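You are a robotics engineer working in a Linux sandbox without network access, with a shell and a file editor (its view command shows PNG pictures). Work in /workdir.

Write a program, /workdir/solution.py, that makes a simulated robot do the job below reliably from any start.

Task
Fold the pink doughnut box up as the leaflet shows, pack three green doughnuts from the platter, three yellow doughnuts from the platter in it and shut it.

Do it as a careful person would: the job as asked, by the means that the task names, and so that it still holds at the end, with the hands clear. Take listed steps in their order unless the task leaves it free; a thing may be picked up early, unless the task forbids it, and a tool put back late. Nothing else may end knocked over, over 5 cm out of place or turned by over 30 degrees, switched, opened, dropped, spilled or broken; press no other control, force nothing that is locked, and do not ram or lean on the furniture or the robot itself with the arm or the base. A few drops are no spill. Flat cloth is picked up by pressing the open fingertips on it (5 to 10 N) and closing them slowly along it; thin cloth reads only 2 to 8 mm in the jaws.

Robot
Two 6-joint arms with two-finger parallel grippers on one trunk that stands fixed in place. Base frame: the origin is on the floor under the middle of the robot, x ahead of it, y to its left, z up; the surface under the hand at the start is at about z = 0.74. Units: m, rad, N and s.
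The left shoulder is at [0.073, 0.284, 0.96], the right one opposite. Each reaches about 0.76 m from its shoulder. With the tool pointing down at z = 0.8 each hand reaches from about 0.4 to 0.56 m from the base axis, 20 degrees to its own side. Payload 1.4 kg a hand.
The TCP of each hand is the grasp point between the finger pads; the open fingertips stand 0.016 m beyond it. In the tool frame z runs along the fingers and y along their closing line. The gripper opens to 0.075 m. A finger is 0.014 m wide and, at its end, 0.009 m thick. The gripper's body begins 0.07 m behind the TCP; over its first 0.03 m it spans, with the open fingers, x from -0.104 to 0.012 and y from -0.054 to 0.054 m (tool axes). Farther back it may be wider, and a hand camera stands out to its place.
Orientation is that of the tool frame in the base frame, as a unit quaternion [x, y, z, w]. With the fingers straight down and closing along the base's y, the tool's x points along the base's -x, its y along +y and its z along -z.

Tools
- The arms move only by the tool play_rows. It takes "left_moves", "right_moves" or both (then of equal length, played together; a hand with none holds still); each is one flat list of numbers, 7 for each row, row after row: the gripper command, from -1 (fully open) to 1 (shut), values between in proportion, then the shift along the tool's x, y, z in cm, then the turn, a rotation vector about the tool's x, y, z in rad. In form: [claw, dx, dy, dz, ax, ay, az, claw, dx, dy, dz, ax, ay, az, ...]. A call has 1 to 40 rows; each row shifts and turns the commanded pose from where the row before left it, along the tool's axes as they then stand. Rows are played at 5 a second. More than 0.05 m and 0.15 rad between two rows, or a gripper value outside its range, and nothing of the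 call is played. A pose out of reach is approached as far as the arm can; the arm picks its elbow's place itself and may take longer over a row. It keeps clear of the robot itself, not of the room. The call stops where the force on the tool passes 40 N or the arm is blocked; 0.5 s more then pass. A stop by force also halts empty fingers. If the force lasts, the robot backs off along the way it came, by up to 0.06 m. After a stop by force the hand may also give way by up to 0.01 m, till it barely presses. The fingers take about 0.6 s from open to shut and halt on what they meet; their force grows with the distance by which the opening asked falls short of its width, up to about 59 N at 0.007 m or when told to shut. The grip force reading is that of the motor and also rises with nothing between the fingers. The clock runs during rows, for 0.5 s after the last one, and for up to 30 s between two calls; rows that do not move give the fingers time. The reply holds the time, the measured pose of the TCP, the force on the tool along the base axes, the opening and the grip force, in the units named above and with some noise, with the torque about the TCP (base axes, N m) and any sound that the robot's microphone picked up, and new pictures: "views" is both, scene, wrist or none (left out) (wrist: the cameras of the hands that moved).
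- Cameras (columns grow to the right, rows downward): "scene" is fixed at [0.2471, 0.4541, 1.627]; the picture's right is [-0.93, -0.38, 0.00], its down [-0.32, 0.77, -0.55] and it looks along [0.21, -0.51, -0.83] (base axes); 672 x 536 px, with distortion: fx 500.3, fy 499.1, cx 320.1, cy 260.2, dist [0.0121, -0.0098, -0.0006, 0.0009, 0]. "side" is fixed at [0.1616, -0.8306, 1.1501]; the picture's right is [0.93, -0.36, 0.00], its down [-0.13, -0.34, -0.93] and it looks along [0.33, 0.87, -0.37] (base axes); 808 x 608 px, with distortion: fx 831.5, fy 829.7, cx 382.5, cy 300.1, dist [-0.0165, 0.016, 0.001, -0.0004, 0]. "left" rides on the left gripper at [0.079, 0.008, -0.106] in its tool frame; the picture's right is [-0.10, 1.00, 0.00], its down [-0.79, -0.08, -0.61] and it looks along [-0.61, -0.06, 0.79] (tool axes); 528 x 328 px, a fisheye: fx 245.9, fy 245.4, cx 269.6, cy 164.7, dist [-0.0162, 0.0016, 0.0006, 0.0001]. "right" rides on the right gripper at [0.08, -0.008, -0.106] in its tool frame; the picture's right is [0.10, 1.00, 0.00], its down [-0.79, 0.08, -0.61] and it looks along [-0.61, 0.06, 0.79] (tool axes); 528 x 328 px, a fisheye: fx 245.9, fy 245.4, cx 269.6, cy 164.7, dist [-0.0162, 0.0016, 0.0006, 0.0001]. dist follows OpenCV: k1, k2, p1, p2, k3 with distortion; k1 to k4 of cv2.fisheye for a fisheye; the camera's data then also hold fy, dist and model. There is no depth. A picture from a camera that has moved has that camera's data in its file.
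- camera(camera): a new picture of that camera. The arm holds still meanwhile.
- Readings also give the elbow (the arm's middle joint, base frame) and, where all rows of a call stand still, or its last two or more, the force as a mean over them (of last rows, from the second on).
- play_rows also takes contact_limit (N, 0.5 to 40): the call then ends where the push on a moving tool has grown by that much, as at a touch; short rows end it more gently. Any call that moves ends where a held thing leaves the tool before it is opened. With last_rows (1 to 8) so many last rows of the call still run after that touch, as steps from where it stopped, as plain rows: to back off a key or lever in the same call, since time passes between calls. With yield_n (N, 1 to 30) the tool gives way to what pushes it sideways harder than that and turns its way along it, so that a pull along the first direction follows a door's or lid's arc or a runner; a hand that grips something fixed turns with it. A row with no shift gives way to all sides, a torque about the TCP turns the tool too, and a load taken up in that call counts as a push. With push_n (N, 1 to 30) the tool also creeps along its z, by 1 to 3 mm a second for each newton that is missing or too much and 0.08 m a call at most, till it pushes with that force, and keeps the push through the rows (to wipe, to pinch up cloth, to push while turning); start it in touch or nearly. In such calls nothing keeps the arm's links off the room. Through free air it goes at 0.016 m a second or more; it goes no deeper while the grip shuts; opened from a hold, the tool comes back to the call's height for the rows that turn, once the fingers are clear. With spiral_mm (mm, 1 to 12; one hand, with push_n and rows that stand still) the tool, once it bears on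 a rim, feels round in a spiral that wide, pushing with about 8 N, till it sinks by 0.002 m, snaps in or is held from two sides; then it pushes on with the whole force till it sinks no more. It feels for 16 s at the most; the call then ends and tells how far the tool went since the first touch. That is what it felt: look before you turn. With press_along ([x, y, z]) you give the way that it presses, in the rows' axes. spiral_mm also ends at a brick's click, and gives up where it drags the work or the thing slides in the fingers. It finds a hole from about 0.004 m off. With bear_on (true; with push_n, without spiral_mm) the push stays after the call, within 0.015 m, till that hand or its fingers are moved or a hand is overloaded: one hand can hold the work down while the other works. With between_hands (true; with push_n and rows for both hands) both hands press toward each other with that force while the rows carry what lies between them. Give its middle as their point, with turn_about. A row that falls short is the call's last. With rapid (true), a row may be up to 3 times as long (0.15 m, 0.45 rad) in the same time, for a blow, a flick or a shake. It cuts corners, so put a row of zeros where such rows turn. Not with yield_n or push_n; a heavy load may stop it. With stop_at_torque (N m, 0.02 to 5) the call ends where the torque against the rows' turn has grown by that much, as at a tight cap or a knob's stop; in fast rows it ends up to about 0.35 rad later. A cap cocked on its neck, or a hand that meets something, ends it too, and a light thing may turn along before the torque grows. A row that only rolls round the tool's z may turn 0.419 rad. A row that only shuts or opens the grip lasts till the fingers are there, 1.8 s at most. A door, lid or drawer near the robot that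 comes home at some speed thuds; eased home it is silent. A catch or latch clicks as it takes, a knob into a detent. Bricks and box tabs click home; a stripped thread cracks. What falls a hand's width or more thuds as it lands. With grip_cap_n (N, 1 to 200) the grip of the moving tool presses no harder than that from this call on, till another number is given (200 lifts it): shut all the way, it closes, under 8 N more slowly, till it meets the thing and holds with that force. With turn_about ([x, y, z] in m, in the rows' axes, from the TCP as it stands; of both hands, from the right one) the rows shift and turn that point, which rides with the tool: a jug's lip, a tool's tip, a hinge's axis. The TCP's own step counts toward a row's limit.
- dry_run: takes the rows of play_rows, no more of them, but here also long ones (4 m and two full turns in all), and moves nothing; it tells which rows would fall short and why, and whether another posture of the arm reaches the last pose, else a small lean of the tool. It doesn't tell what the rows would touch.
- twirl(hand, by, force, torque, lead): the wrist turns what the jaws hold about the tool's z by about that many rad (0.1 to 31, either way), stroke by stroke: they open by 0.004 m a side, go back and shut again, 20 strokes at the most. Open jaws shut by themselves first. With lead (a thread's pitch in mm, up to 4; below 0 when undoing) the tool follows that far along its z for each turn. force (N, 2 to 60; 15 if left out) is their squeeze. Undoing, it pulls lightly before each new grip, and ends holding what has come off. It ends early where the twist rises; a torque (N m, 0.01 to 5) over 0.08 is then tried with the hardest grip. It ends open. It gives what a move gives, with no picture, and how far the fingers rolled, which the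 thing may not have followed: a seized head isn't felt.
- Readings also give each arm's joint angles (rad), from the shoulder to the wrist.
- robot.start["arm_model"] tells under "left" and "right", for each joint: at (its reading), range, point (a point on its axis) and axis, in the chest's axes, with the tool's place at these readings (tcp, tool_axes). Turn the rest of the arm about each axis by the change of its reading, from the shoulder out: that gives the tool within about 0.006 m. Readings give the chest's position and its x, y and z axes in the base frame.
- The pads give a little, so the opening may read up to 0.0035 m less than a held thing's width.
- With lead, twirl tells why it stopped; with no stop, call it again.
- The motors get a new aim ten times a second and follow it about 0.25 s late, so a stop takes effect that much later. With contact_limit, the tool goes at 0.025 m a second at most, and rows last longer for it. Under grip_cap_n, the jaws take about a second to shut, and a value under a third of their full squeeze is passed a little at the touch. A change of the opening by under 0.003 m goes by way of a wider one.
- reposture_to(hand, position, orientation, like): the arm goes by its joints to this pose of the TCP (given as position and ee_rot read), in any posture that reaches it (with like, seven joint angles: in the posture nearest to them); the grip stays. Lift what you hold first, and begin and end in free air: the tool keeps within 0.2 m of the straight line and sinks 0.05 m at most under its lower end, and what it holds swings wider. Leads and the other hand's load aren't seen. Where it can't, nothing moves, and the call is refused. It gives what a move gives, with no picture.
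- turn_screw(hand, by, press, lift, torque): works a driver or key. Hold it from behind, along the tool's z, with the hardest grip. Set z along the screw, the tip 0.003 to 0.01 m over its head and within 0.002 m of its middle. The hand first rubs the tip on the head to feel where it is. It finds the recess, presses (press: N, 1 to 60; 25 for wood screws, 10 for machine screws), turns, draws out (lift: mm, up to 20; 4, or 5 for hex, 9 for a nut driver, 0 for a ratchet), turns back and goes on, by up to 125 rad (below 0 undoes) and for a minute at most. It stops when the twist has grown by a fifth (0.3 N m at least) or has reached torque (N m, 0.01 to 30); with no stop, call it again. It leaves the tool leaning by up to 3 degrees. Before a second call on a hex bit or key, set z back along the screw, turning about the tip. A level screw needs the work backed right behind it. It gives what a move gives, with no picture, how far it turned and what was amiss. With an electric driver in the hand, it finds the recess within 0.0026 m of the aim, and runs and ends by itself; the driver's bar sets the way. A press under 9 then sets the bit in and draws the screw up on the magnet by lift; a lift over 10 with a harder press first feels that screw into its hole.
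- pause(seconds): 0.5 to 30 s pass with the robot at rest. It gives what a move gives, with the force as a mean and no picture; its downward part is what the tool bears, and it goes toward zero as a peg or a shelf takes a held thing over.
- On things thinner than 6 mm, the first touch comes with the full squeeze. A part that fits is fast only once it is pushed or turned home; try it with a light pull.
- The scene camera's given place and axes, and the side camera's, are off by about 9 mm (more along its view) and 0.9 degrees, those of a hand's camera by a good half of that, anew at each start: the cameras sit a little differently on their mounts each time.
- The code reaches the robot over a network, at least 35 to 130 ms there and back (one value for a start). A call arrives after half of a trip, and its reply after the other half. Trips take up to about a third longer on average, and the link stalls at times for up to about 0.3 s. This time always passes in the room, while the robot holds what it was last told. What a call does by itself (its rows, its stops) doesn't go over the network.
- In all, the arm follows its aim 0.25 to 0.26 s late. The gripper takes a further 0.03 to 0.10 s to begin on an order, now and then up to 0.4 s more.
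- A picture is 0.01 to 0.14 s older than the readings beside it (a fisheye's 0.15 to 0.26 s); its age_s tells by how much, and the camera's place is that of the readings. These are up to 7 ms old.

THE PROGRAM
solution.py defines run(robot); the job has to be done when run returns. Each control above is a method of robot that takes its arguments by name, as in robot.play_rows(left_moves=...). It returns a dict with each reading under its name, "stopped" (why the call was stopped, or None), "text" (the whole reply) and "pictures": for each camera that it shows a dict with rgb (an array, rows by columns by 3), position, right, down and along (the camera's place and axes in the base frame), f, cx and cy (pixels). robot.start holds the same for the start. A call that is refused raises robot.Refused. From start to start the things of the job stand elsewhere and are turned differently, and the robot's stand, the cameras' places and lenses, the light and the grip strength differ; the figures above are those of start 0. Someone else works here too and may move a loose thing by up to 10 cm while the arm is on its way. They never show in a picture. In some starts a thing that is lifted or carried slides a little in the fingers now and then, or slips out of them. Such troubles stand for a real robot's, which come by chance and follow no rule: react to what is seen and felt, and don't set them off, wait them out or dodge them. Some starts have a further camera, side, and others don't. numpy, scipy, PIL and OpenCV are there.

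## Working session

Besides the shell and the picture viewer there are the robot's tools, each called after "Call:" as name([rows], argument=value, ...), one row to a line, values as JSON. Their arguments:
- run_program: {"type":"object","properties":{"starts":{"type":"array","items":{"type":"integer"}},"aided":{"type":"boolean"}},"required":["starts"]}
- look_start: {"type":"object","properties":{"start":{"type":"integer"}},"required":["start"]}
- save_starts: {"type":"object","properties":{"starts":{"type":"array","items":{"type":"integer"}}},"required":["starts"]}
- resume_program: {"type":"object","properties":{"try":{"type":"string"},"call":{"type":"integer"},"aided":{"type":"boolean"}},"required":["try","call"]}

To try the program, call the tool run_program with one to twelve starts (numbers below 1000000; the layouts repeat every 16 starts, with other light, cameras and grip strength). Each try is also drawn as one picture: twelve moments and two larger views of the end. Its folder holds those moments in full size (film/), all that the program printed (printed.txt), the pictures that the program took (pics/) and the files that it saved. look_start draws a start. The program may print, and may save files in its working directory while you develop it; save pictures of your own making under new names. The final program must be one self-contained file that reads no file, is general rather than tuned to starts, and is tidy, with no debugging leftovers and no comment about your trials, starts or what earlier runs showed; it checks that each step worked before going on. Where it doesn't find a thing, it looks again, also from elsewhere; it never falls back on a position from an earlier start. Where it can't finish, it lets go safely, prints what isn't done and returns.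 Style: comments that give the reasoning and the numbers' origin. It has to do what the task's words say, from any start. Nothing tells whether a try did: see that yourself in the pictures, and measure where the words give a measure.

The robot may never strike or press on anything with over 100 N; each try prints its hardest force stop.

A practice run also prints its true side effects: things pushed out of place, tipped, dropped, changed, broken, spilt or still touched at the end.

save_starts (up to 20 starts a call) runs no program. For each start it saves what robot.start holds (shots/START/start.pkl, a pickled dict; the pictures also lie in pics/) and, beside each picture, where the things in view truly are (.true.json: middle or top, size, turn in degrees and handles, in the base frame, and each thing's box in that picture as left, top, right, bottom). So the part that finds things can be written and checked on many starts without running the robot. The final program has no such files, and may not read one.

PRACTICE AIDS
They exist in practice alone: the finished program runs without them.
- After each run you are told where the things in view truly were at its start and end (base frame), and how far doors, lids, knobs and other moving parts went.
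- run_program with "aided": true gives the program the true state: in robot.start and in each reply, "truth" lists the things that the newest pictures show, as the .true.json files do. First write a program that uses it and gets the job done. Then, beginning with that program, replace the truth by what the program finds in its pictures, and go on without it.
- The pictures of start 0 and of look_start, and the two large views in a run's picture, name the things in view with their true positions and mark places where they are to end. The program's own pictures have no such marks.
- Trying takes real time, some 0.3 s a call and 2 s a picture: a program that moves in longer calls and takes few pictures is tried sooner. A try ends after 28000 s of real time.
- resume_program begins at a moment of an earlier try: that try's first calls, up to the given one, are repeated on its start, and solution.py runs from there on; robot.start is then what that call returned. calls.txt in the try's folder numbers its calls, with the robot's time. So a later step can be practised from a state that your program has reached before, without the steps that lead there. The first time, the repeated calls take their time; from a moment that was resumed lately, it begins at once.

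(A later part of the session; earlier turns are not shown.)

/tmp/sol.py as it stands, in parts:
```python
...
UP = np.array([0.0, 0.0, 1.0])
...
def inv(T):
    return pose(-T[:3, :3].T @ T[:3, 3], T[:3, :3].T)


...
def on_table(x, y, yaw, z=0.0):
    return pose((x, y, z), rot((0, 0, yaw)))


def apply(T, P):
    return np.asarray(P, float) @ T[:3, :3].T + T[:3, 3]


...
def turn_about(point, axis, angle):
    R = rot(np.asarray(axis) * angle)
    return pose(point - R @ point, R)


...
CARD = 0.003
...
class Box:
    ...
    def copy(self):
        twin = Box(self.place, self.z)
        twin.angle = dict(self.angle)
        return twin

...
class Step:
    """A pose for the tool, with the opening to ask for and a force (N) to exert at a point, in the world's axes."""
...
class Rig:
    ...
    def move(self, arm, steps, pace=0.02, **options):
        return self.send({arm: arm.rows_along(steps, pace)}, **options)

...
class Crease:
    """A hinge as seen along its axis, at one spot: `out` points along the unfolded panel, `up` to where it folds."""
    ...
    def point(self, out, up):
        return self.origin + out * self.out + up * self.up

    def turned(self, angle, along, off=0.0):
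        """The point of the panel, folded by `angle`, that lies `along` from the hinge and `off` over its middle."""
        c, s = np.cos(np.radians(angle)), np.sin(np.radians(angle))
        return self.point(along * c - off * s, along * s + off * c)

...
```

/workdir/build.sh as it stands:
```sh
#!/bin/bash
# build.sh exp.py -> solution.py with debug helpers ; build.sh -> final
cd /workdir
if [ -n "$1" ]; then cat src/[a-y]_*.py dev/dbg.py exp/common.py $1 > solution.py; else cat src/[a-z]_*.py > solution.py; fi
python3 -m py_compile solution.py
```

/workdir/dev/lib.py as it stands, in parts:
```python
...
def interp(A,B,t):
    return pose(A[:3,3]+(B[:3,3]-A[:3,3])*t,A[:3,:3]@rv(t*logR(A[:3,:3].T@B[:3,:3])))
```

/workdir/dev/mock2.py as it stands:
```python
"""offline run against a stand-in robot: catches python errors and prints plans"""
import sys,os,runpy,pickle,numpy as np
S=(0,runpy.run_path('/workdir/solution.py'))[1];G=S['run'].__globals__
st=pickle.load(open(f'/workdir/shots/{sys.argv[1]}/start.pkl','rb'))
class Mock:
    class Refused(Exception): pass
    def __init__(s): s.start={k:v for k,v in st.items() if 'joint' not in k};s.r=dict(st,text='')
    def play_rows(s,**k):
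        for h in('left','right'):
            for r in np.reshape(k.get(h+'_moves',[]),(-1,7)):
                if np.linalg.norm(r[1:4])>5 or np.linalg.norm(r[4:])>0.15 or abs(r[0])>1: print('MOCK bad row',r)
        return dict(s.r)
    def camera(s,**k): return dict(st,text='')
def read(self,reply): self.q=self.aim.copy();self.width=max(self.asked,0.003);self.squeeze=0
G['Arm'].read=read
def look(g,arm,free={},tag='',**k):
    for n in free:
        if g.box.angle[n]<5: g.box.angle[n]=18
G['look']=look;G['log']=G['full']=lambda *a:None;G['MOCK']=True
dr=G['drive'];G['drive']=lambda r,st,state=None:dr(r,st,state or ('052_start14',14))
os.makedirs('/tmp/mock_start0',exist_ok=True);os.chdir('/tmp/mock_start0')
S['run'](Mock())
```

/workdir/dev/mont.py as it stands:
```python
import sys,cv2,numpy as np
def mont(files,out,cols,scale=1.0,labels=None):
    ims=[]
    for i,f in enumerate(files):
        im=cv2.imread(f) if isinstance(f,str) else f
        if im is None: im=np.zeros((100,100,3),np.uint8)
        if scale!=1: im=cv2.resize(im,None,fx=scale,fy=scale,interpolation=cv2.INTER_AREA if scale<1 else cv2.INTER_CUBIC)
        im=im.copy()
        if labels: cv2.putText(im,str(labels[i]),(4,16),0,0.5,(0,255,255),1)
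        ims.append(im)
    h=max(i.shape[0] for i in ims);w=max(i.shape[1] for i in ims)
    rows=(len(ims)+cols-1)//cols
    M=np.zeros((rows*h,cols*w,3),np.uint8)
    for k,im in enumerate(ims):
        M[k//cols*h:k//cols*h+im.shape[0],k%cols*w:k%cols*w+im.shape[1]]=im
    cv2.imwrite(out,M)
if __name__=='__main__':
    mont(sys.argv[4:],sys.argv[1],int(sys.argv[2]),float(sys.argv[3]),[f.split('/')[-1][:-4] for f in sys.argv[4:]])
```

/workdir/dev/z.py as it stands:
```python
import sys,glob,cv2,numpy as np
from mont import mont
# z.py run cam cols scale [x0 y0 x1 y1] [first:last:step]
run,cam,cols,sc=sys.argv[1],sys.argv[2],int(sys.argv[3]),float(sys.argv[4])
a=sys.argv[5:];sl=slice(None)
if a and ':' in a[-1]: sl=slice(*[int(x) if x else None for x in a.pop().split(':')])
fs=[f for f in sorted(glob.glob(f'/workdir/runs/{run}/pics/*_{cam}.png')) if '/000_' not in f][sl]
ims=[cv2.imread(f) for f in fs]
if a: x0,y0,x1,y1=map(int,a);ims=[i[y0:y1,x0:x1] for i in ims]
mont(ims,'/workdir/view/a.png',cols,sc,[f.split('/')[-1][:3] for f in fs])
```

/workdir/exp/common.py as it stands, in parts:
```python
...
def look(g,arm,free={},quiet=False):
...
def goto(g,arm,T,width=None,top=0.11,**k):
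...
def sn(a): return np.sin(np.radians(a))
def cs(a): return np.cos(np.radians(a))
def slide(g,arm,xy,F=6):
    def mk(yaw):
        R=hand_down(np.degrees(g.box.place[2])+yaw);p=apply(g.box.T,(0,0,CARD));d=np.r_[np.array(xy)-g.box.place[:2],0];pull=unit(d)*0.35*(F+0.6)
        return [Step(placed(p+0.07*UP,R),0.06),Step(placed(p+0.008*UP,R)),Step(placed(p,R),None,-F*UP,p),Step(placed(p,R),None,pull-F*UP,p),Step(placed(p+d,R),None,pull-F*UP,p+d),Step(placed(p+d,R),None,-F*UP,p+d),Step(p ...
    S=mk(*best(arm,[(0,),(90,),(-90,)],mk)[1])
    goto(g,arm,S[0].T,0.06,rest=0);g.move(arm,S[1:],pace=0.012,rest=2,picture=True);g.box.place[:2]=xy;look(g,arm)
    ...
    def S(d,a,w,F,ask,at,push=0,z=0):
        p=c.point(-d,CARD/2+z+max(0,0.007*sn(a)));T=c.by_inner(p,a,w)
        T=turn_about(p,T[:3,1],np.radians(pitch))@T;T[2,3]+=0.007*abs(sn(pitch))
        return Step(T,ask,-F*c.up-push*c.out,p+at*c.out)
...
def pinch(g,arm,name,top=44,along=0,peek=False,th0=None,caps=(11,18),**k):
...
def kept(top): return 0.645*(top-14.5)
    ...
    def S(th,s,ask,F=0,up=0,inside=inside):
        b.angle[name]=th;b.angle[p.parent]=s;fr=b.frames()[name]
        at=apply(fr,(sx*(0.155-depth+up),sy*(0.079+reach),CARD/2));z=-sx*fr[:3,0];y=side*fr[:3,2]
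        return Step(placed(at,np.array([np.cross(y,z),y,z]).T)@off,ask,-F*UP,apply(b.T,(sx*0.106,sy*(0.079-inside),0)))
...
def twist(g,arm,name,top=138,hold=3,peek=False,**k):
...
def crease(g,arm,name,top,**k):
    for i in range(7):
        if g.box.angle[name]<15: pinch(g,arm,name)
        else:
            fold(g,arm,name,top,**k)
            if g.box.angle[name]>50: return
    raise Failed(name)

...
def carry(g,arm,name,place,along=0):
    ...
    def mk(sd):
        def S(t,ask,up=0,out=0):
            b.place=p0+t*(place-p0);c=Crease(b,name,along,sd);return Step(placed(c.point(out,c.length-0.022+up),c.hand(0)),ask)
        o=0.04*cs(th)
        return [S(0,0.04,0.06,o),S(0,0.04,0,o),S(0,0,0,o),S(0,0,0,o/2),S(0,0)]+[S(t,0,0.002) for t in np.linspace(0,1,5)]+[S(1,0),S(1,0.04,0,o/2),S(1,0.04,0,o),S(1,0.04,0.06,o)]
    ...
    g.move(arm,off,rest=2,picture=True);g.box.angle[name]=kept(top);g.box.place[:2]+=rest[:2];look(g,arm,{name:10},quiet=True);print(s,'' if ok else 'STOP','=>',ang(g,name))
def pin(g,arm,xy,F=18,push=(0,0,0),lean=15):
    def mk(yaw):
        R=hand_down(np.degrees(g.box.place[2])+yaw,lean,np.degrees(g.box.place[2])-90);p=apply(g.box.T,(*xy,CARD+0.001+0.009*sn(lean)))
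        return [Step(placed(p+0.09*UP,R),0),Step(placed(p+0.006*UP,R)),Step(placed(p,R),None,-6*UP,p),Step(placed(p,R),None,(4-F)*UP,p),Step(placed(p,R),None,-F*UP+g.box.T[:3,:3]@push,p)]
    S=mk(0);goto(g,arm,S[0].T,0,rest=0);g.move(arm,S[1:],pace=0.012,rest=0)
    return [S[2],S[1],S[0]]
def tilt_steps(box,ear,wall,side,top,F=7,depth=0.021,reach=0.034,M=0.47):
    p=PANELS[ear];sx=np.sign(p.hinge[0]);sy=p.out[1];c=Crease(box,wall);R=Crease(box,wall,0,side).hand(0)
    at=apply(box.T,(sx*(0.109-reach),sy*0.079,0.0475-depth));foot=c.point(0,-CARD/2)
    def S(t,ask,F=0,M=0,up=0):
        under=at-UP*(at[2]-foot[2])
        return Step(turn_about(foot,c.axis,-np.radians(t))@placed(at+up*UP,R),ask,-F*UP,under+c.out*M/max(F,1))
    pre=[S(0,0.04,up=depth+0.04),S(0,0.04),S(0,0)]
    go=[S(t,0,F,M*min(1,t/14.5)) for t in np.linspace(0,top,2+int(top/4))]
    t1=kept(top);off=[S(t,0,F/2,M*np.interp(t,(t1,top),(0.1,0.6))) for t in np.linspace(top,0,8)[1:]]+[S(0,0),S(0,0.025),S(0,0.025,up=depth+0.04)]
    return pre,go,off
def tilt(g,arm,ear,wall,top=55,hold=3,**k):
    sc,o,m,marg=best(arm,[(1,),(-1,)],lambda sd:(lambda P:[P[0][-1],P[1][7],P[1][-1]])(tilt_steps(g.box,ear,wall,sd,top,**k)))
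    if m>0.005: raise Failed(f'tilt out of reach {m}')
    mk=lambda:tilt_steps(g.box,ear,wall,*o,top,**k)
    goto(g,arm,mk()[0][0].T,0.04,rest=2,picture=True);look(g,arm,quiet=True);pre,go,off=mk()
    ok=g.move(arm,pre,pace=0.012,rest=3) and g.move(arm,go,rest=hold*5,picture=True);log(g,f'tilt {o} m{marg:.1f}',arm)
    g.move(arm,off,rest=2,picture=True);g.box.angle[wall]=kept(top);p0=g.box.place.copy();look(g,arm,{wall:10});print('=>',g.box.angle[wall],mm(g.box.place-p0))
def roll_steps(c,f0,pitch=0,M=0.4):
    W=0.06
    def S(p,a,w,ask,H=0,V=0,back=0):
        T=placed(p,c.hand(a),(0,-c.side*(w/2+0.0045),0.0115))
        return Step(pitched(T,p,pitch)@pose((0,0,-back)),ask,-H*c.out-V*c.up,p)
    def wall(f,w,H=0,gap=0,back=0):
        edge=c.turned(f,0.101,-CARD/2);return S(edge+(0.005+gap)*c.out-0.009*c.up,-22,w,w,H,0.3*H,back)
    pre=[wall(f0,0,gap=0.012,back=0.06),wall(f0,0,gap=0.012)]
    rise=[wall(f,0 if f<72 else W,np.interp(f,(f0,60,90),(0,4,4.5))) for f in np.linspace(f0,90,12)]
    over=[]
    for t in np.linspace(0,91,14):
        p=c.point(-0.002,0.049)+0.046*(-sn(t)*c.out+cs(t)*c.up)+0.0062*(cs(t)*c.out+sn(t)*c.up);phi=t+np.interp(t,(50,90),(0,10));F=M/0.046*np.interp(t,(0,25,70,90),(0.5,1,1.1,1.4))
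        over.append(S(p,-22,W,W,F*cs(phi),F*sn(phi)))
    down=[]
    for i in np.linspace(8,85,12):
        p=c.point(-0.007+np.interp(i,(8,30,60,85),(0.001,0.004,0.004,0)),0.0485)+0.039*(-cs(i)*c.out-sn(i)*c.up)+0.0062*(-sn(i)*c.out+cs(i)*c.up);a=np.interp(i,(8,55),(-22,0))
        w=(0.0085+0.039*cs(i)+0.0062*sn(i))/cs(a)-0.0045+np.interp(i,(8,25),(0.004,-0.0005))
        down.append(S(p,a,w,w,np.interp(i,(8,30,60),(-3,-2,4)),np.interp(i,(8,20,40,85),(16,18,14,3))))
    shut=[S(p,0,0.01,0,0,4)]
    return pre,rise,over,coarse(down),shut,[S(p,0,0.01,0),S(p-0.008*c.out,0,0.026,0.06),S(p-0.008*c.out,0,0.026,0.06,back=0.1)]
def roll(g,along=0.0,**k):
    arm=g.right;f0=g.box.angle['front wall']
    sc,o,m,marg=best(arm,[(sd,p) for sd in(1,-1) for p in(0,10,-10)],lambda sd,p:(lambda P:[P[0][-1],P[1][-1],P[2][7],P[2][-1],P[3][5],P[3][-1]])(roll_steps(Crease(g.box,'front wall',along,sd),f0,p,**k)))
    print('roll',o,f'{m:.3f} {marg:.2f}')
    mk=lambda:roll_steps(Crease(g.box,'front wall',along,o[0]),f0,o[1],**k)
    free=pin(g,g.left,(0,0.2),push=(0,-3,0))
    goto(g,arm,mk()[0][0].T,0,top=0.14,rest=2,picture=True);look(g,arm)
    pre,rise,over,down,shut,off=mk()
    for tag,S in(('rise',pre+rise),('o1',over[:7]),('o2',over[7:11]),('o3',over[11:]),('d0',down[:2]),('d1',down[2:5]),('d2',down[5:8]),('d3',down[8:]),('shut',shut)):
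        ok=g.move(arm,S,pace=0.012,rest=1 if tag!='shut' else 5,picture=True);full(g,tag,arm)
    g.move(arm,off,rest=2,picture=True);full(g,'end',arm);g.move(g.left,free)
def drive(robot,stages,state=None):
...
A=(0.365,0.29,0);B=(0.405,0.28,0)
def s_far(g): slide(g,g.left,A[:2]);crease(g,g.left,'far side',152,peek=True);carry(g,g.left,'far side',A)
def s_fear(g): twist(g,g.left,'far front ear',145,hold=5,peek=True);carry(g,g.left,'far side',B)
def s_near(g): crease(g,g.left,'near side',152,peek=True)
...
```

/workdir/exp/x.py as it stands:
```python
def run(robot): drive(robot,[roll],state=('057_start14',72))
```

View /workdir/view/a.png

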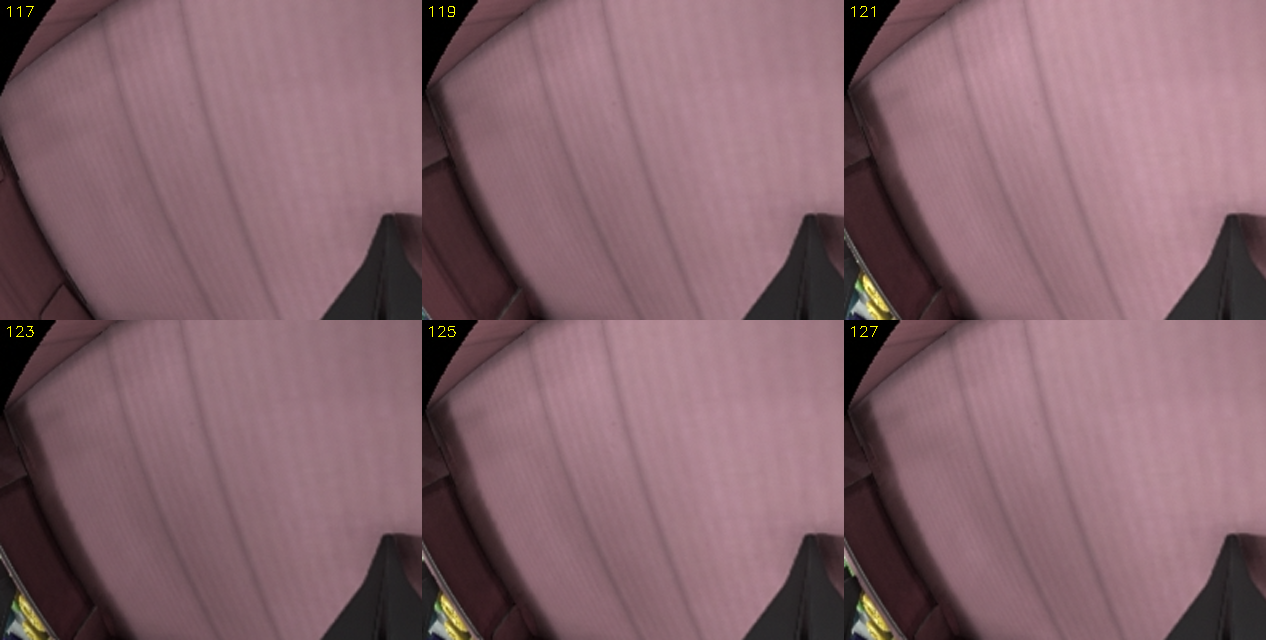

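```bash
cd /workdir
python3 - <<'E'
s=open('exp/common.py').read()
s=s.replace("def pin(g,arm,xy,F=18,push=(0,0,0),lean=15):","def pin(g,arm,xy,F=18,push=(0,0,0),lean=15,yaw=0):").replace("S=mk(0);goto(g,arm,S[0].T,0,rest=0);g.move(arm,S[1:],pace=0.012,rest=0)","S=mk(yaw);goto(g,arm,S[0].T,0,rest=0);g.move(arm,S[1:],pace=0.012,rest=0)")
s=s[:s.index('def s_far(g)')]+'''def s_near(g): slide(g,g.left,B[:2]);crease(g,g.left,'near side',152,peek=True)
def s_far(g): crease(g,g.left,'far side',152,peek=True);carry(g,g.left,'far side',B)
def s_near_ear(g): twist(g,g.left,'near front ear',145,hold=4,peek=True)
def s_fear(g): carry(g,g.left,'far side',A);twist(g,g.left,'far front ear',145,hold=4,peek=True)
def s_tilt(g): tilt(g,g.left,'near front ear','front wall')
def s_carry(g): carry(g,g.left,'far side',(0.37,0.19,0))
'''
open('exp/common.py','w').write(s)
E
echo "def run(robot): drive(robot,[s_near,s_far,s_near_ear,s_fear,s_tilt,s_carry])" > exp/x.py; ./build.sh exp/x.py && python3 dev/mock2.py 14
```

```text
pinch ns -1 m0.5 e0 [w3 g0 F20] [w3 g0 F16]  => 18
fold ns -1 m0.1 d90 18>152 [w3 g0 F3]  => 88.6875
saved 28 
pinch fs -1 m0.5 e-0 [w3 g0 F17] [w3 g0 F12]  => 18
fold fs -1 m0.2 d0 18>152 [w3 g0 F0]  => 88.6875
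carry [0,0,0] 
saved 42 
twist nfe 1 l83 m0.6 e[0,0,0] [w3 g0 F6]  => 84.1725 moved [0,0,0]
saved 47 
carry [0,0,0] 
twist ffe 1 l79 m0.2 e[0,0,0] [w3 g0 F8]  => 84.1725 moved [0,0,0]
saved 54 
=> 26.122500000000002 [0,0,0]
saved 58 
carry [0,0,0] 
saved 60 
```

Call:
run_program(starts=[14,28], aided=true)

```text
start 14: the program ran to its end; ended at 276 s after 80 calls; force stops 1, the hardest at 40 N; side effects: none; picture: runs/059_start14/film.png
truly, at the start (base frame, m): pink doughnut box middle [0.449, 0.243, 0.741], turned -5.0 degrees; green doughnut middle [0.445, -0.131, 0.755], turned -69.0 degrees; pink doughnut box inside top [0.449, 0.245, 0.743], turned -5.0 degrees; green doughnut middle [0.385, -0.039, 0.755], turned 78.0 degrees; green doughnut middle [0.537, -0.07, 0.755], turned 2.0 degrees; yellow doughnut middle [0.522, -0.147, 0.755], turned 73.0 degrees; yellow doughnut middle [0.369, -0.115, 0.755], turned 149.0 degrees; yellow doughnut middle [0.461, -0.055, 0.755], turned -140.0 degrees; pink doughnut box left front ear middle [0.307, 0.148, 0.741], turned to -0.0 degrees (shut 90.0, open 0.0); pink doughnut box left side middle [0.316, 0.255, 0.741], turned to 0.0 degrees (shut 90.0, open 0.0); pink doughnut box front wall middle [0.44, 0.138, 0.741], turned to -0.0 degrees (shut 90.0, open 0.0); pink doughnut box wall top middle [0.437, 0.11, 0.741], turned to -0.0 degrees (shut 90.0, open 0.0); pink doughnut box inner wall middle [0.435, 0.083, 0.741], turned to -0.0 degrees (shut 90.0, open 0.0); platter middle [0.453, -0.093, 0.746], turned -102.0 degrees; pink doughnut box left back ear middle [0.326, 0.361, 0.741], turned to 0.0 degrees (shut 90.0, open 0.0); pink doughnut box back wall middle [0.459, 0.349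, 0.741], turned to -0.0 degrees (shut 90.0, open 0.0)
truly, at the end (base frame, m): pink doughnut box middle [0.363, 0.198, 0.742], turned 0.0 degrees; green doughnut middle [0.445, -0.131, 0.755], turned -69.0 degrees; pink doughnut box inside top [0.363, 0.2, 0.743], turned 0.0 degrees; green doughnut middle [0.385, -0.039, 0.755], turned 78.0 degrees; green doughnut middle [0.537, -0.07, 0.755], turned 2.0 degrees; yellow doughnut middle [0.522, -0.147, 0.755], turned 73.0 degrees; yellow doughnut middle [0.369, -0.115, 0.755], turned 149.0 degrees; yellow doughnut middle [0.461, -0.055, 0.755], turned -140.0 degrees; pink doughnut box right side middle [0.472, 0.199, 0.766], turned to 88.7 degrees (shut 90.0, open 0.0); pink doughnut box right front ear middle [0.444, 0.116, 0.767], turned to 81.3 degrees (shut 90.0, open 0.0); pink doughnut box right back ear middle [0.481, 0.303, 0.766], turned to -20.0 degrees (shut 90.0, open 0.0); pink doughnut box front wall middle [0.363, 0.094, 0.752], turned to 24.2 degrees (shut 90.0, open 0.0); pink doughnut box wall top middle [0.363, 0.069, 0.763], turned to 0.0 degrees (shut 90.0, open 0.0); pink doughnut box back wall middle [0.363, 0.305, 0.742], turned to -0.1 degrees (shut 90.0, open 0.0); pink doughnut box inner wall middle [0.363, 0.044, 0.774], turned to -0.0 degrees (shut 90.0, open 0.0); pink doughnut box left front ear middle [0.281, 0.117, 0.768], turned to 83.2 degrees (shut 90.0, open 0.0)
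truly, parts that move: pink doughnut box left front ear turns from 90 (shut) to 0 (open) degrees: -0 at the start, -35.3 to 144.2 on the way, 83.2 at the end; pink doughnut box left side turns from 90 (shut) to 0 (open) degrees: 0 at the start, 0 to 149.8 on the way, 85.2 at the end; pink doughnut box front wall turns from 90 (shut) to 0 (open) degrees: -0 at the start, -0 to 56 on the way, 24.2 at the end; pink doughnut box wall top turns from 90 (shut) to 0 (open) degrees: -0 at the start, -0 to -0 on the way, 0 at the end; pink doughnut box inner wall turns from 90 (shut) to 0 (open) degrees: -0 at the start, -0 to -0 on the way, -0 at the end; pink doughnut box left back ear turns from 90 (shut) to 0 (open) degrees: 0 at the start, -35.8 to 0.3 on the way, -16.7 at the end; pink doughnut box back wall turns from 90 (shut) to 0 (open) degrees: -0 at the start, -1.5 to 0.1 on the way, -0.1 at the end; pink doughnut box left lid wing turns from 90 (shut) to 0 (open) degrees: 0 at the start, 0 to 0.1 on the way, 0.1 at the end
  look 1.00 [17,-11] -3 
  TXT 20 stopped in row 7 (left hand): the force on the tool passed its limit at 40 N (the readings are from after the stop); the commanded pose is now the measured one
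pinch ns -1 m0.5 e3 [w66 g0 F0] [w66 g0 F0] STOP => 0.2
pinch ns -1 m0.5 e5 [w68 g9 F20] [w0 g36 F11]  => 0.1
pinch ns -1 m0.5 e5 [w62 g14 F18] [w40 g11 F12]  => 18.3
40 top l[-171,-13,19] e[7,4,1] r[0,-1,-1] F[5,0,5] R6 w1.6 g52 box[-96,-8,1]y1t0 ns=150 nfe=-35 nbe=-36
fold ns -1 m0.1 d100 18>152 [w2 g52 F5]  => 88.4
saved 41 
pinch fs 1 m0.5 e-3 [w71 g10 F18] [w0 g31 F6]  => 13.8
pinch fs 1 m0.6 e0 [w68 g7 F17] [w44 g6 F9]  => 17.8
59 top l[79,1,18] e[0,1,1] r[0,0,0] F[3,0,1] R5 w1.9 g51 box[-7,4,1]y1t0 fs=152 fbe=-42 ffe=-42 ns=88
fold fs -1 m0.2 d0 18>152 [w2 g51 F1]  => 89.2
carry [-2,2,-9] 
saved 62 
twist nfe 1 l83 m0.6 e[2,0,3] [w2 g51 F8] top144.2 y2  => 83.4 moved [-3,1,22]
saved 67 
carry [-2,0,0] 
twist ffe 1 l79 m0.1 e[1,0,3] [w2 g51 F9] top137.5 y-2  => 79.0 moved [3,6,-60]
saved 74 
77 tilt (-1,) m0.4 l[-78,-98,17] e[-3,4,-1] r[1,2,-1] F[-1,1,5] R5 w2.0 g51 box[-6,-29,69]y1t56 nfe=88 fw=56 ffe=82 nbe=-17
  look 0.83 [-2,1] 1 fw=31+-1(28.0)
=> 28.0 [-2,1,15]
saved 78 
  OFF TRUTH [-7,-4,18]
carry [-2,2,-16] 
saved 80

start 28: the program ran to its end; ended at 249 s after 67 calls; force stops 0; side effects: none; picture: runs/059_start28/film.png
truly, at the start (base frame, m): pink doughnut box middle [0.399, 0.234, 0.741], turned -7.0 degrees; green doughnut middle [0.421, -0.054, 0.755], turned 114.0 degrees; pink doughnut box inside top [0.399, 0.236, 0.743], turned -7.0 degrees; green doughnut middle [0.448, -0.207, 0.755], turned -170.0 degrees; green doughnut middle [0.511, -0.117, 0.755], turned 43.0 degrees; yellow doughnut middle [0.525, -0.193, 0.755], turned -99.0 degrees; yellow doughnut middle [0.435, -0.13, 0.755], turned -28.0 degrees; yellow doughnut middle [0.498, -0.04, 0.755], turned -175.0 degrees; purple t-shirt middle [0.375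, -0.473, 0.77]; pink doughnut box left front ear middle [0.254, 0.143, 0.741], turned to -0.0 degrees (shut 90.0, open 0.0); washing basket middle [0.37, -0.465, 0.762], turned -90.0 degrees; pink doughnut box front wall middle [0.386, 0.129, 0.741], turned to -0.0 degrees (shut 90.0, open 0.0); pink doughnut box wall top middle [0.383, 0.101, 0.741], turned to -0.0 degrees (shut 90.0, open 0.0); pink doughnut box inner wall middle [0.38, 0.074, 0.741], turned to -0.0 degrees (shut 90.0, open 0.0); pink doughnut box left side middle [0.266, 0.25, 0.741], turned to 0.0 degrees (shut 90.0, open 0.0); pink doughnut box right front ear middle [0.519, 0.112, 0.741], turned to -0.0 degrees (shut 90.0, open 0.0)
truly, at the end (base frame, m): pink doughnut box middle [0.368, 0.183, 0.742], turned -2.0 degrees; green doughnut middle [0.421, -0.054, 0.755], turned 114.0 degrees; pink doughnut box inside top [0.368, 0.185, 0.743], turned -2.0 degrees; green doughnut middle [0.448, -0.207, 0.755], turned -170.0 degrees; green doughnut middle [0.511, -0.117, 0.755], turned 43.0 degrees; yellow doughnut middle [0.525, -0.193, 0.755], turned -99.0 degrees; yellow doughnut middle [0.435, -0.13, 0.755], turned -28.0 degrees; yellow doughnut middle [0.498, -0.04, 0.755], turned -175.0 degrees; pink doughnut box right side middle [0.477, 0.179, 0.766], turned to 89.1 degrees (shut 90.0, open 0.0); pink doughnut box right front ear middle [0.445, 0.098, 0.766], turned to 81.9 degrees (shut 90.0, open 0.0); pink doughnut box right back ear middle [0.491, 0.283, 0.766], turned to -20.6 degrees (shut 90.0, open 0.0); pink doughnut box front wall middle [0.364, 0.079, 0.751], turned to 23.3 degrees (shut 90.0, open 0.0); pink doughnut box back wall middle [0.372, 0.289, 0.742], turned to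 -0.0 degrees (shut 90.0, open 0.0); pink doughnut box wall top middle [0.363, 0.054, 0.762], turned to 0.1 degrees (shut 90.0, open 0.0); pink doughnut box inner wall middle [0.362, 0.028, 0.773], turned to -0.0 degrees (shut 90.0, open 0.0); box leaflet middle [0.703, 0.193, 0.873], turned -87.0 degrees
truly, parts that move: pink doughnut box left front ear turns from 90 (shut) to 0 (open) degrees: -0 at the start, -36.1 to 142.2 on the way, 82.2 at the end; pink doughnut box front wall turns from 90 (shut) to 0 (open) degrees: -0 at the start, -0 to 56.1 on the way, 23.3 at the end; pink doughnut box wall top turns from 90 (shut) to 0 (open) degrees: -0 at the start, -0 to 0.1 on the way, 0.1 at the end; pink doughnut box inner wall turns from 90 (shut) to 0 (open) degrees: -0 at the start, -0 to -0 on the way, -0 at the end; pink doughnut box left side turns from 90 (shut) to 0 (open) degrees: 0 at the start, 0 to 150 on the way, 83.5 at the end; pink doughnut box right front ear turns from 90 (shut) to 0 (open) degrees: -0 at the start, -43.5 to 140 on the way, 81.9 at the end; pink doughnut box left back ear turns from 90 (shut) to 0 (open) degrees: 0 at the start, -36.5 to 0.3 on the way, -16.9 at the end; pink doughnut box back wall turns from 90 (shut) to 0 (open) degrees: -0 at the start, -1.6 to 0.1 on the way, -0 at the end
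  look 0.98 [2,-16] 1 
pinch ns 1 m0.5 e6 [w61 g12 F20] [w16 g0 F10]  => 16.8
27 top l[-151,-8,19] e[8,-2,2] r[0,-1,0] F[5,0,6] R6 w1.6 g55 box[-67,-14,1]y-2t0 ns=150 nfe=-36 nbe=-36
fold ns 1 m0.1 d80 17>152 [w2 g55 F6]  => 88.5
saved 28 
pinch fs -1 m0.6 e-2 [w70 g11 F18] [w23 g0 F8]  => 14.1
pinch fs -1 m0.6 e-2 [w68 g9 F17] [w41 g14 F10]  => 16.9
46 top l[77,-1,19] e[-1,-1,1] r[0,0,0] F[0,0,3] R4 w1.7 g55 box[5,-4,1]y-2t0 fs=152 ffe=-44 fbe=-44 ns=88
fold fs 1 m0.1 d0 17>152 [w2 g55 F3]  => 89.5
carry [0,1,-7] 
saved 49 
  OFF TRUTH [12,-5,9]
twist nfe 1 l83 m0.6 e[2,0,2] [w2 g55 F7] top142.2 y1  => 82.2 moved [-5,5,49]
saved 54 
carry [0,-3,6] 
twist ffe 1 l79 m0.1 e[3,0,2] [w2 g55 F9] top139.8 y-2  => 80.7 moved [-1,1,-30]
saved 61 
  OFF TRUTH [9,-5,25]
64 tilt (-1,) m0.3 l[-79,-98,17] e[-4,4,-1] r[1,2,-1] F[-1,1,5] R7 w1.9 g55 box[2,-45,69]y-2t56 nfe=88 fw=56 ns=84 ffe=84 nbe=-17
  look 0.58 [7,-3] 2 fw=25+-3(28.0)
  OFF TRUTH [8,-3,31]
=> 28.0 [-1,0,0]
saved 65 
  OFF TRUTH [-4,-8,-4]
carry [-6,2,-1] 
saved 67
```

```bash
cd /workdir
python3 - <<'E'
s=open('exp/common.py').read()
s=s.replace("def tilt_steps(box,ear,wall,side,top,F=7,depth=0.021,reach=0.034,M=0.47):","def tilt_steps(box,ear,wall,side,top,F=7,depth=0.021,reach=0.034,M=0.47,to=None):")
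s=s.replace("""for t in np.linspace(top,0,8)[1:]]+[S(0,0),S(0,0.025),S(0,0.025,up=depth+0.04)]
""","""for t in np.linspace(top,0,8)[1:]]
    away=np.eye(4) if to is None else on_table(*to,box.z)@inv(box.T);sd=Crease(box,p.parent);upright=turn_about(sd.origin,sd.axis,np.radians(9))
    off+=[Step(away@S(0,0,up=0.002).T),Step(away@upright@S(0,0).T,0,-4*UP,apply(away,at)),Step(away@upright@S(0,0).T,0,-4*UP,apply(away,at)),Step(away@upright@S(0,0).T,0.025),Step(away@S(0,0,up=depth+0.04).T,0.025)]
""")
s=s.replace("g.box.angle[wall]=kept(top);p0=g.box.place.copy();look(g,arm,{wall:10})","g.box.angle[wall]=kept(top);g.box.place=np.array(k.get('to',g.box.place),float);p0=g.box.place.copy();look(g,arm,{wall:10})")
s=s.replace("tilt(g,g.left,'near front ear','front wall')","tilt(g,g.left,'near front ear','front wall',to=(0.37,0.19,0))")
s=s.replace("free=pin(g,g.left,(0,0.2),push=(0,-3,0))","free=pin(g,g.left,(0,0.05),push=(0,-3,0),lean=35,yaw=-90)")
a=s.index("    def wall(f,w,H=0");b=s.index('    down=[]\n')
s=s[:a]+'''    def wall(f,w,H=0,gap=0,back=0):
        a=np.interp(f,(45,85),(-22,-10));edge=c.turned(f,0.101,-CARD/2);return S(edge+(0.005+gap-0.009*sn(22+a))*c.out-0.007*c.up,a,w,w,H,0.3*H,back)
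    pre=[wall(f0,0,gap=0.012,back=0.06),wall(f0,0,gap=0.012)]
    rise=[wall(f,0 if f<72 else W,np.interp(f,(f0,60,90),(0,4,4.2))) for f in np.linspace(f0,90,12)]
    over=[]
    for t in np.linspace(0,91,14):
        p=c.point(np.interp(t,(60,90),(-0.002,0.003)),0.049)+0.045*(-sn(t)*c.out+cs(t)*c.up)+0.0062*(cs(t)*c.out+sn(t)*c.up);phi=t+np.interp(t,(0,60,75),(8,8,18));F=M/0.045*np.interp(t,(0,25,70,90),(0.5,1,1.05,1.1))
        over.append(S(p,np.interp(t,(0,90),(-10,-20)),W,W,F*cs(phi),F*sn(phi)))
'''+s[b:]
s=s.replace("a=np.interp(i,(8,55),(-22,0))","a=np.interp(i,(8,55),(-20,0))").replace("np.interp(i,(8,20,40,85),(16,18,14,3))","np.interp(i,(8,20,40,85),(12,14,12,3))")
open('exp/common.py','w').write(s)
E
echo "def run(robot): drive(robot,[s_tilt,roll],state=('059_start14',74))" > exp/x.py; ./build.sh exp/x.py && python3 dev/mock2.py 14
```

```text
=> 26.122500000000002 [0,0,0]
saved 78 
roll (-1, -10) 0.000 0.55
saved 92 
```

Call:
resume_program(try="059_start14", call=74, aided=true)

```text
start 14: the program ran to its end; ended at 248 s after 5 calls; force stops 0; side effects: none; picture: runs/060_start14/film.png
truly, at the start (base frame, m): pink doughnut box middle [0.449, 0.243, 0.741], turned -5.0 degrees; green doughnut middle [0.445, -0.131, 0.755], turned -69.0 degrees; pink doughnut box inside top [0.449, 0.245, 0.743], turned -5.0 degrees; green doughnut middle [0.385, -0.039, 0.755], turned 78.0 degrees; green doughnut middle [0.537, -0.07, 0.755], turned 2.0 degrees; yellow doughnut middle [0.522, -0.147, 0.755], turned 73.0 degrees; yellow doughnut middle [0.369, -0.115, 0.755], turned 149.0 degrees; yellow doughnut middle [0.461, -0.055, 0.755], turned -140.0 degrees; pink doughnut box left front ear middle [0.307, 0.148, 0.741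], turned to -0.0 degrees (shut 90.0, open 0.0); pink doughnut box left side middle [0.316, 0.255, 0.741], turned to 0.0 degrees (shut 90.0, open 0.0); pink doughnut box front wall middle [0.44, 0.138, 0.741], turned to -0.0 degrees (shut 90.0, open 0.0); pink doughnut box wall top middle [0.437, 0.11, 0.741], turned to -0.0 degrees (shut 90.0, open 0.0); pink doughnut box inner wall middle [0.435, 0.083, 0.741], turned to -0.0 degrees (shut 90.0, open 0.0); platter middle [0.453, -0.093, 0.746], turned -102.0 degrees; pink doughnut box left back ear middle [0.326, 0.361, 0.741], turned to 0.0 degrees (shut 90.0, open 0.0); pink doughnut box back wall middle [0.459, 0.349, 0.741], turned to -0.0 degrees (shut 90.0, open 0.0)
truly, at the end (base frame, m): pink doughnut box middle [0.401, 0.315, 0.742], turned 10.0 degrees; green doughnut middle [0.445, -0.131, 0.755], turned -69.0 degrees; pink doughnut box inside top [0.401, 0.317, 0.743], turned 10.0 degrees; green doughnut middle [0.385, -0.039, 0.755], turned 78.0 degrees; green doughnut middle [0.537, -0.07, 0.755], turned 2.0 degrees; yellow doughnut middle [0.522, -0.147, 0.755], turned 73.0 degrees; yellow doughnut middle [0.369, -0.115, 0.755], turned 149.0 degrees; yellow doughnut middle [0.461, -0.055, 0.755], turned -140.0 degrees; pink doughnut box front wall middle [0.419, 0.211, 0.741], turned to -0.0 degrees (shut 90.0, open 0.0); pink doughnut box wall top middle [0.424, 0.183, 0.741], turned to 0.0 degrees (shut 90.0, open 0.0); pink doughnut box inner wall middle [0.429, 0.156, 0.742], turned to 0.1 degrees (shut 90.0, open 0.0); pink doughnut box left front ear middle [0.334, 0.218, 0.768], turned to 77.0 degrees (shut 90.0, open 0.0); pink doughnut box right front ear middle [0.551, 0.232, 0.742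], turned to 0.7 degrees (shut 90.0, open 0.0); pink doughnut box left side middle [0.292, 0.297, 0.766], turned to 85.3 degrees (shut 90.0, open 0.0); pink doughnut box right side middle [0.533, 0.338, 0.742], turned to 0.0 degrees (shut 90.0, open 0.0); pink doughnut box back wall middle [0.383, 0.42, 0.742], turned to -0.0 degrees (shut 90.0, open 0.0)
truly, parts that move: pink doughnut box left front ear turns from 90 (shut) to 0 (open) degrees: -0 at the start, -32.7 to 133.2 on the way, 77 at the end; pink doughnut box left side turns from 90 (shut) to 0 (open) degrees: 0 at the start, 0 to 149.2 on the way, 85.3 at the end; pink doughnut box front wall turns from 90 (shut) to 0 (open) degrees: -0 at the start, -0 to 0.7 on the way, -0 at the end; pink doughnut box wall top turns from 90 (shut) to 0 (open) degrees: -0 at the start, -0 to -0 on the way, 0 at the end; pink doughnut box inner wall turns from 90 (shut) to 0 (open) degrees: -0 at the start, -0 to 0.1 on the way, 0.1 at the end; pink doughnut box left back ear turns from 90 (shut) to 0 (open) degrees: 0 at the start, -33.2 to 0.2 on the way, -15.2 at the end; pink doughnut box back wall turns from 90 (shut) to 0 (open) degrees: -0 at the start, -0.3 to 0.1 on the way, -0 at the end; pink doughnut box left lid wing turns from 90 (shut) to 0 (open) degrees: 0 at the start, 0 to 0.1 on the way, 0.1 at the end
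state ([0.401, 0.315, 0.742], 10.0, 0) {'fbe': -20, 'ns': 85, 'nfe': 77, 'nbe': -17}
FAILED tilt out of reach 0.006163422067420645
```

```bash
cd /workdir; cat > exp/x.py <<'E'
def s0(g):
    g.box.angle.update({'far side':0,'far back ear':0,'far front ear':0});carry(g,g.left,'near side',(0.40,0.28,0))
    while g.box.angle['far side']<15: pinch(g,g.left,'far side')
def run(robot): drive(robot,[s0],state=('059_start14',74))
E
./build.sh exp/x.py && python3 dev/mock2.py 14
```

```text
carry [0,0,0] 
pinch fs -1 m0.5 e-0 [w3 g0 F17] [w3 g0 F12]  => 18
saved 83 
```

Call:
resume_program(try="059_start14", call=74, aided=true)

```text
start 14: the program ran to its end; ended at 278 s after 14 calls; force stops 0; side effects: none; picture: runs/061_start14/film.png
truly, at the start (base frame, m): pink doughnut box middle [0.449, 0.243, 0.741], turned -5.0 degrees; green doughnut middle [0.445, -0.131, 0.755], turned -69.0 degrees; pink doughnut box inside top [0.449, 0.245, 0.743], turned -5.0 degrees; green doughnut middle [0.385, -0.039, 0.755], turned 78.0 degrees; green doughnut middle [0.537, -0.07, 0.755], turned 2.0 degrees; yellow doughnut middle [0.522, -0.147, 0.755], turned 73.0 degrees; yellow doughnut middle [0.369, -0.115, 0.755], turned 149.0 degrees; yellow doughnut middle [0.461, -0.055, 0.755], turned -140.0 degrees; pink doughnut box left front ear middle [0.307, 0.148, 0.741], turned to -0.0 degrees (shut 90.0, open 0.0); pink doughnut box left side middle [0.316, 0.255, 0.741], turned to 0.0 degrees (shut 90.0, open 0.0); pink doughnut box front wall middle [0.44, 0.138, 0.741], turned to -0.0 degrees (shut 90.0, open 0.0); pink doughnut box wall top middle [0.437, 0.11, 0.741], turned to -0.0 degrees (shut 90.0, open 0.0); pink doughnut box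 inner wall middle [0.435, 0.083, 0.741], turned to -0.0 degrees (shut 90.0, open 0.0); platter middle [0.453, -0.093, 0.746], turned -102.0 degrees; pink doughnut box left back ear middle [0.326, 0.361, 0.741], turned to 0.0 degrees (shut 90.0, open 0.0); pink doughnut box back wall middle [0.459, 0.349, 0.741], turned to -0.0 degrees (shut 90.0, open 0.0)
truly, at the end (base frame, m): pink doughnut box middle [0.39, 0.289, 0.742], turned 1.0 degrees; green doughnut middle [0.445, -0.131, 0.755], turned -69.0 degrees; pink doughnut box inside top [0.39, 0.291, 0.743], turned 1.0 degrees; green doughnut middle [0.385, -0.039, 0.755], turned 78.0 degrees; green doughnut middle [0.537, -0.07, 0.755], turned 2.0 degrees; yellow doughnut middle [0.522, -0.147, 0.755], turned 73.0 degrees; yellow doughnut middle [0.369, -0.115, 0.755], turned 149.0 degrees; yellow doughnut middle [0.461, -0.055, 0.755], turned -140.0 degrees; pink doughnut box right side middle [0.523, 0.293, 0.749], turned to 17.4 degrees (shut 90.0, open 0.0); pink doughnut box right back ear middle [0.52, 0.398, 0.749], turned to 0.5 degrees (shut 90.0, open 0.0); pink doughnut box right front ear middle [0.525, 0.185, 0.749], turned to 0.7 degrees (shut 90.0, open 0.0); pink doughnut box back wall middle [0.388, 0.396, 0.742], turned to -0.0 degrees (shut 90.0, open 0.0); pink doughnut box front wall middle [0.393, 0.183, 0.742], turned to 0.1 degrees (shut 90.0, open 0.0); pink doughnut box wall top middle [0.393, 0.155, 0.742], turned to 0.0 degrees (shut 90.0, open 0.0); pink doughnut box inner wall middle [0.394, 0.128, 0.742], turned to 0.1 degrees (shut 90.0, open 0.0); pink doughnut box left front ear middle [0.311, 0.203, 0.767], turned to 77.0 degrees (shut 90.0, open 0.0)
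truly, parts that move: pink doughnut box left front ear turns from 90 (shut) to 0 (open) degrees: -0 at the start, -0 to 77 on the way, 77 at the end; pink doughnut box left side turns from 90 (shut) to 0 (open) degrees: 0 at the start, 0 to 88.4 on the way, 88.4 at the end; pink doughnut box front wall turns from 90 (shut) to 0 (open) degrees: -0 at the start, -0 to 0.1 on the way, 0.1 at the end; pink doughnut box wall top turns from 90 (shut) to 0 (open) degrees: -0 at the start, -0 to -0 on the way, 0 at the end; pink doughnut box inner wall turns from 90 (shut) to 0 (open) degrees: -0 at the start, -0 to 0.1 on the way, 0.1 at the end; pink doughnut box left back ear turns from 90 (shut) to 0 (open) degrees: 0 at the start, -15.2 to 0 on the way, -15.2 at the end; pink doughnut box back wall turns from 90 (shut) to 0 (open) degrees: -0 at the start, -0 to 0.1 on the way, -0 at the end; pink doughnut box right front ear turns from 90 (shut) to 0 (open) degrees: 0.7 at the start, 0.7 to 0.7 on the way, 0.7 at the end
state ([0.401, 0.315, 0.742], 10.0, 0) {'fbe': -20, 'ns': 85, 'nfe': 77, 'nbe': -17}
carry [-2,2,5] 
pinch fs -1 m0.5 e-2 [w70 g11 F18] [w28 g0 F9]  => 17.4
saved 88
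```

```bash
cd /workdir; cat > exp/x.py <<'E'
def run(robot): drive(robot,[s_far,s_fear,s_tilt,roll],state=('061_start14',88))
E
./build.sh exp/x.py && python3 dev/mock2.py 14
```

```text
fold fs 1 m0.2 d0 17>152 [w3 g0 F0]  => 88.6875
carry [0,0,0] 
saved 95 
carry [0,0,0] 
twist ffe 1 l79 m0.3 e[0,0,0] [w3 g0 F8]  => 84.1725 moved [0,0,0]
saved 102 
=> 26.122500000000002 [0,0,0]
saved 106 
roll (-1, -10) 0.000 0.55
saved 120 
```

Call:
resume_program(try="061_start14", call=88, aided=true)

```text
start 14: the program ran to its end; ended at 406 s after 47 calls; force stops 0; side effects: none; picture: runs/062_start14/film.png
truly, at the start (base frame, m): pink doughnut box middle [0.449, 0.243, 0.741], turned -5.0 degrees; green doughnut middle [0.445, -0.131, 0.755], turned -69.0 degrees; pink doughnut box inside top [0.449, 0.245, 0.743], turned -5.0 degrees; green doughnut middle [0.385, -0.039, 0.755], turned 78.0 degrees; green doughnut middle [0.537, -0.07, 0.755], turned 2.0 degrees; yellow doughnut middle [0.522, -0.147, 0.755], turned 73.0 degrees; yellow doughnut middle [0.369, -0.115, 0.755], turned 149.0 degrees; yellow doughnut middle [0.461, -0.055, 0.755], turned -140.0 degrees; pink doughnut box left front ear middle [0.307, 0.148, 0.741], turned to -0.0 degrees (shut 90.0, open 0.0); pink doughnut box left side middle [0.316, 0.255, 0.741], turned to 0.0 degrees (shut 90.0, open 0.0); pink doughnut box front wall middle [0.44, 0.138, 0.741], turned to -0.0 degrees (shut 90.0, open 0.0); pink doughnut box wall top middle [0.437, 0.11, 0.741], turned to -0.0 degrees (shut 90.0, open 0.0); pink doughnut box inner wall middle [0.435, 0.083, 0.741], turned to -0.0 degrees (shut 90.0, open 0.0); platter middle [0.453, -0.093, 0.746], turned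 -102.0 degrees; pink doughnut box left back ear middle [0.326, 0.361, 0.741], turned to 0.0 degrees (shut 90.0, open 0.0); pink doughnut box back wall middle [0.459, 0.349, 0.741], turned to -0.0 degrees (shut 90.0, open 0.0)
truly, at the end (base frame, m): pink doughnut box middle [0.362, 0.214, 0.741], turned 15.0 degrees; green doughnut middle [0.445, -0.131, 0.755], turned -69.0 degrees; pink doughnut box inside top [0.361, 0.216, 0.743], turned 15.0 degrees; green doughnut middle [0.385, -0.039, 0.755], turned 78.0 degrees; green doughnut middle [0.537, -0.07, 0.755], turned 2.0 degrees; yellow doughnut middle [0.522, -0.147, 0.755], turned 73.0 degrees; yellow doughnut middle [0.369, -0.115, 0.755], turned 149.0 degrees; yellow doughnut middle [0.461, -0.055, 0.755], turned -140.0 degrees; pink doughnut box inner wall middle [0.385, 0.125, 0.802], turned to 31.6 degrees (shut 90.0, open 0.0); pink doughnut box wall top middle [0.39, 0.107, 0.783], turned to 55.0 degrees (shut 90.0, open 0.0); pink doughnut box front wall middle [0.386, 0.12, 0.761], turned to 51.4 degrees (shut 90.0, open 0.0); pink doughnut box left front ear middle [0.304, 0.116, 0.767], turned to 85.5 degrees (shut 90.0, open 0.0); pink doughnut box back wall middle [0.335, 0.317, 0.742], turned to 0.2 degrees (shut 90.0, open 0.0); pink doughnut box right front ear middle [0.46, 0.157, 0.767], turned to 86.4 degrees (shut 90.0, open 0.0); pink doughnut box left side middle [0.255, 0.187, 0.766], turned to 87.8 degrees (shut 90.0, open 0.0); pink doughnut box right side middle [0.468, 0.242, 0.766], turned to 88.9 degrees (shut 90.0, open 0.0)
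truly, parts that move: pink doughnut box left front ear turns from 90 (shut) to 0 (open) degrees: -0 at the start, -0 to 110.2 on the way, 85.5 at the end; pink doughnut box left side turns from 90 (shut) to 0 (open) degrees: 0 at the start, 0 to 90.7 on the way, 87.8 at the end; pink doughnut box front wall turns from 90 (shut) to 0 (open) degrees: -0 at the start, -0 to 93.1 on the way, 51.4 at the end; pink doughnut box wall top turns from 90 (shut) to 0 (open) degrees: -0 at the start, -0 to 97.8 on the way, 55 at the end; pink doughnut box inner wall turns from 90 (shut) to 0 (open) degrees: -0 at the start, -0 to 62 on the way, 31.6 at the end; pink doughnut box left back ear turns from 90 (shut) to 0 (open) degrees: 0 at the start, -15.2 to 0 on the way, -15.1 at the end; pink doughnut box back wall turns from 90 (shut) to 0 (open) degrees: -0 at the start, -1.5 to 0.2 on the way, 0.2 at the end; pink doughnut box right front ear turns from 90 (shut) to 0 (open) degrees: 0.7 at the start, -41 to 139.3 on the way, 86.4 at the end
state ([0.391, 0.29, 0.741], 1.0, 0) {'fs': 18, 'ns': 88, 'nfe': 77, 'nbe': -15}
97 top l[77,-1,18] e[-2,-1,0] r[0,0,0] F[1,0,2] R5 w1.7 g51 box[-8,8,1]y1t0 fs=151 ffe=-41 fbe=-41
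fold fs 1 m0.2 d0 18>152 [w2 g51 F2]  => 89.2
carry [-2,-2,5] 
saved 100 
carry [-3,0,2] 
twist ffe 1 l79 m0.1 e[1,0,4] [w2 g51 F9] top139.2 y-1  => 80.3 moved [-2,2,-17]
saved 107 
110 tilt (-1,) m0.3 l[-80,-99,16] e[-5,3,-2] r[1,2,0] F[-1,1,5] R7 w2.0 g51 box[-6,-29,69]y1t56 nfe=88 fw=56 ffe=83
  look 0.17 [6,4] 4 fw=11+-3(12.6)
  OFF TRUTH [3,-19,-246]
=> 12.6 [-3,19,246]
saved 111 
roll (-1, -10) 0.006 0.09
  look 0.75 [-4,3] 0 
116 rise r[-1,-110,85] e[-2,10,-2] r[1,0,1] F[0,-2,2] R6 w59.3 g0 box[1,4,1]y0t0 iw=6 wt=7 fw=91 nfe=91 ffe=91 ns=81
118 o1 r[-2,-79,66] e[-3,7,-10] r[0,0,0] F[1,-4,5] R10 w59.6 g0 box[1,4,1]y0t0 wt=45 iw=13 nfe=109 ffe=112
120 o2 r[-1,-76,53] e[-1,-3,-5] r[-1,0,0] F[0,-1,10] R9 w59.9 g1 box[1,4,1]y0t0 wt=64
122 o3 r[1,-78,49] e[1,-7,8] r[-1,0,-1] F[-1,1,15] R14 w60.0 g2 box[1,4,1]y0t0 wt=68 ns=84
124 d0 r[-1,-75,41] e[-2,-11,7] r[-1,1,-1] F[-1,1,20] R15 w50.6 g2 box[1,4,1]y0t0 wt=91 fw=88 iw=17 nfe=90 ffe=99 ns=91
126 d1 r[0,-70,44] e[-1,-3,19] r[1,1,0] F[-2,0,22] R18 w39.0 g1 box[1,3,1]y0t0 iw=20
128 d2 r[-1,-65,43] e[5,12,27] r[4,-2,0] F[-1,-3,15] R14 w31.9 g11 box[1,3,1]y0t0 iw=26 ffe=96
130 d3 r[-1,-71,34] e[2,8,27] r[2,-1,0] F[-2,-5,9] R10 w15.7 g18 box[1,3,1]y0t0 wt=98 fw=90 iw=59 ffe=90
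132 shut r[0,-73,35] e[4,5,27] r[2,-1,0] F[2,2,10] R11 w14.4 g51 box[1,3,1]y0t0 iw=62
134 end r[-24,-82,100] e[2,1,-3] r[0,0,0] F[-1,-1,-1] R2 w60.6 g0 box[1,3,1]y0t0 iw=32 wt=55 fw=51 nfe=86 ns=88 fs=89
saved 135
```

```bash
cd /workdir/dev; python3 z.py 062_start14 left 3 1.3 100 0 430 170 -9:
```

```text
(no output)
```

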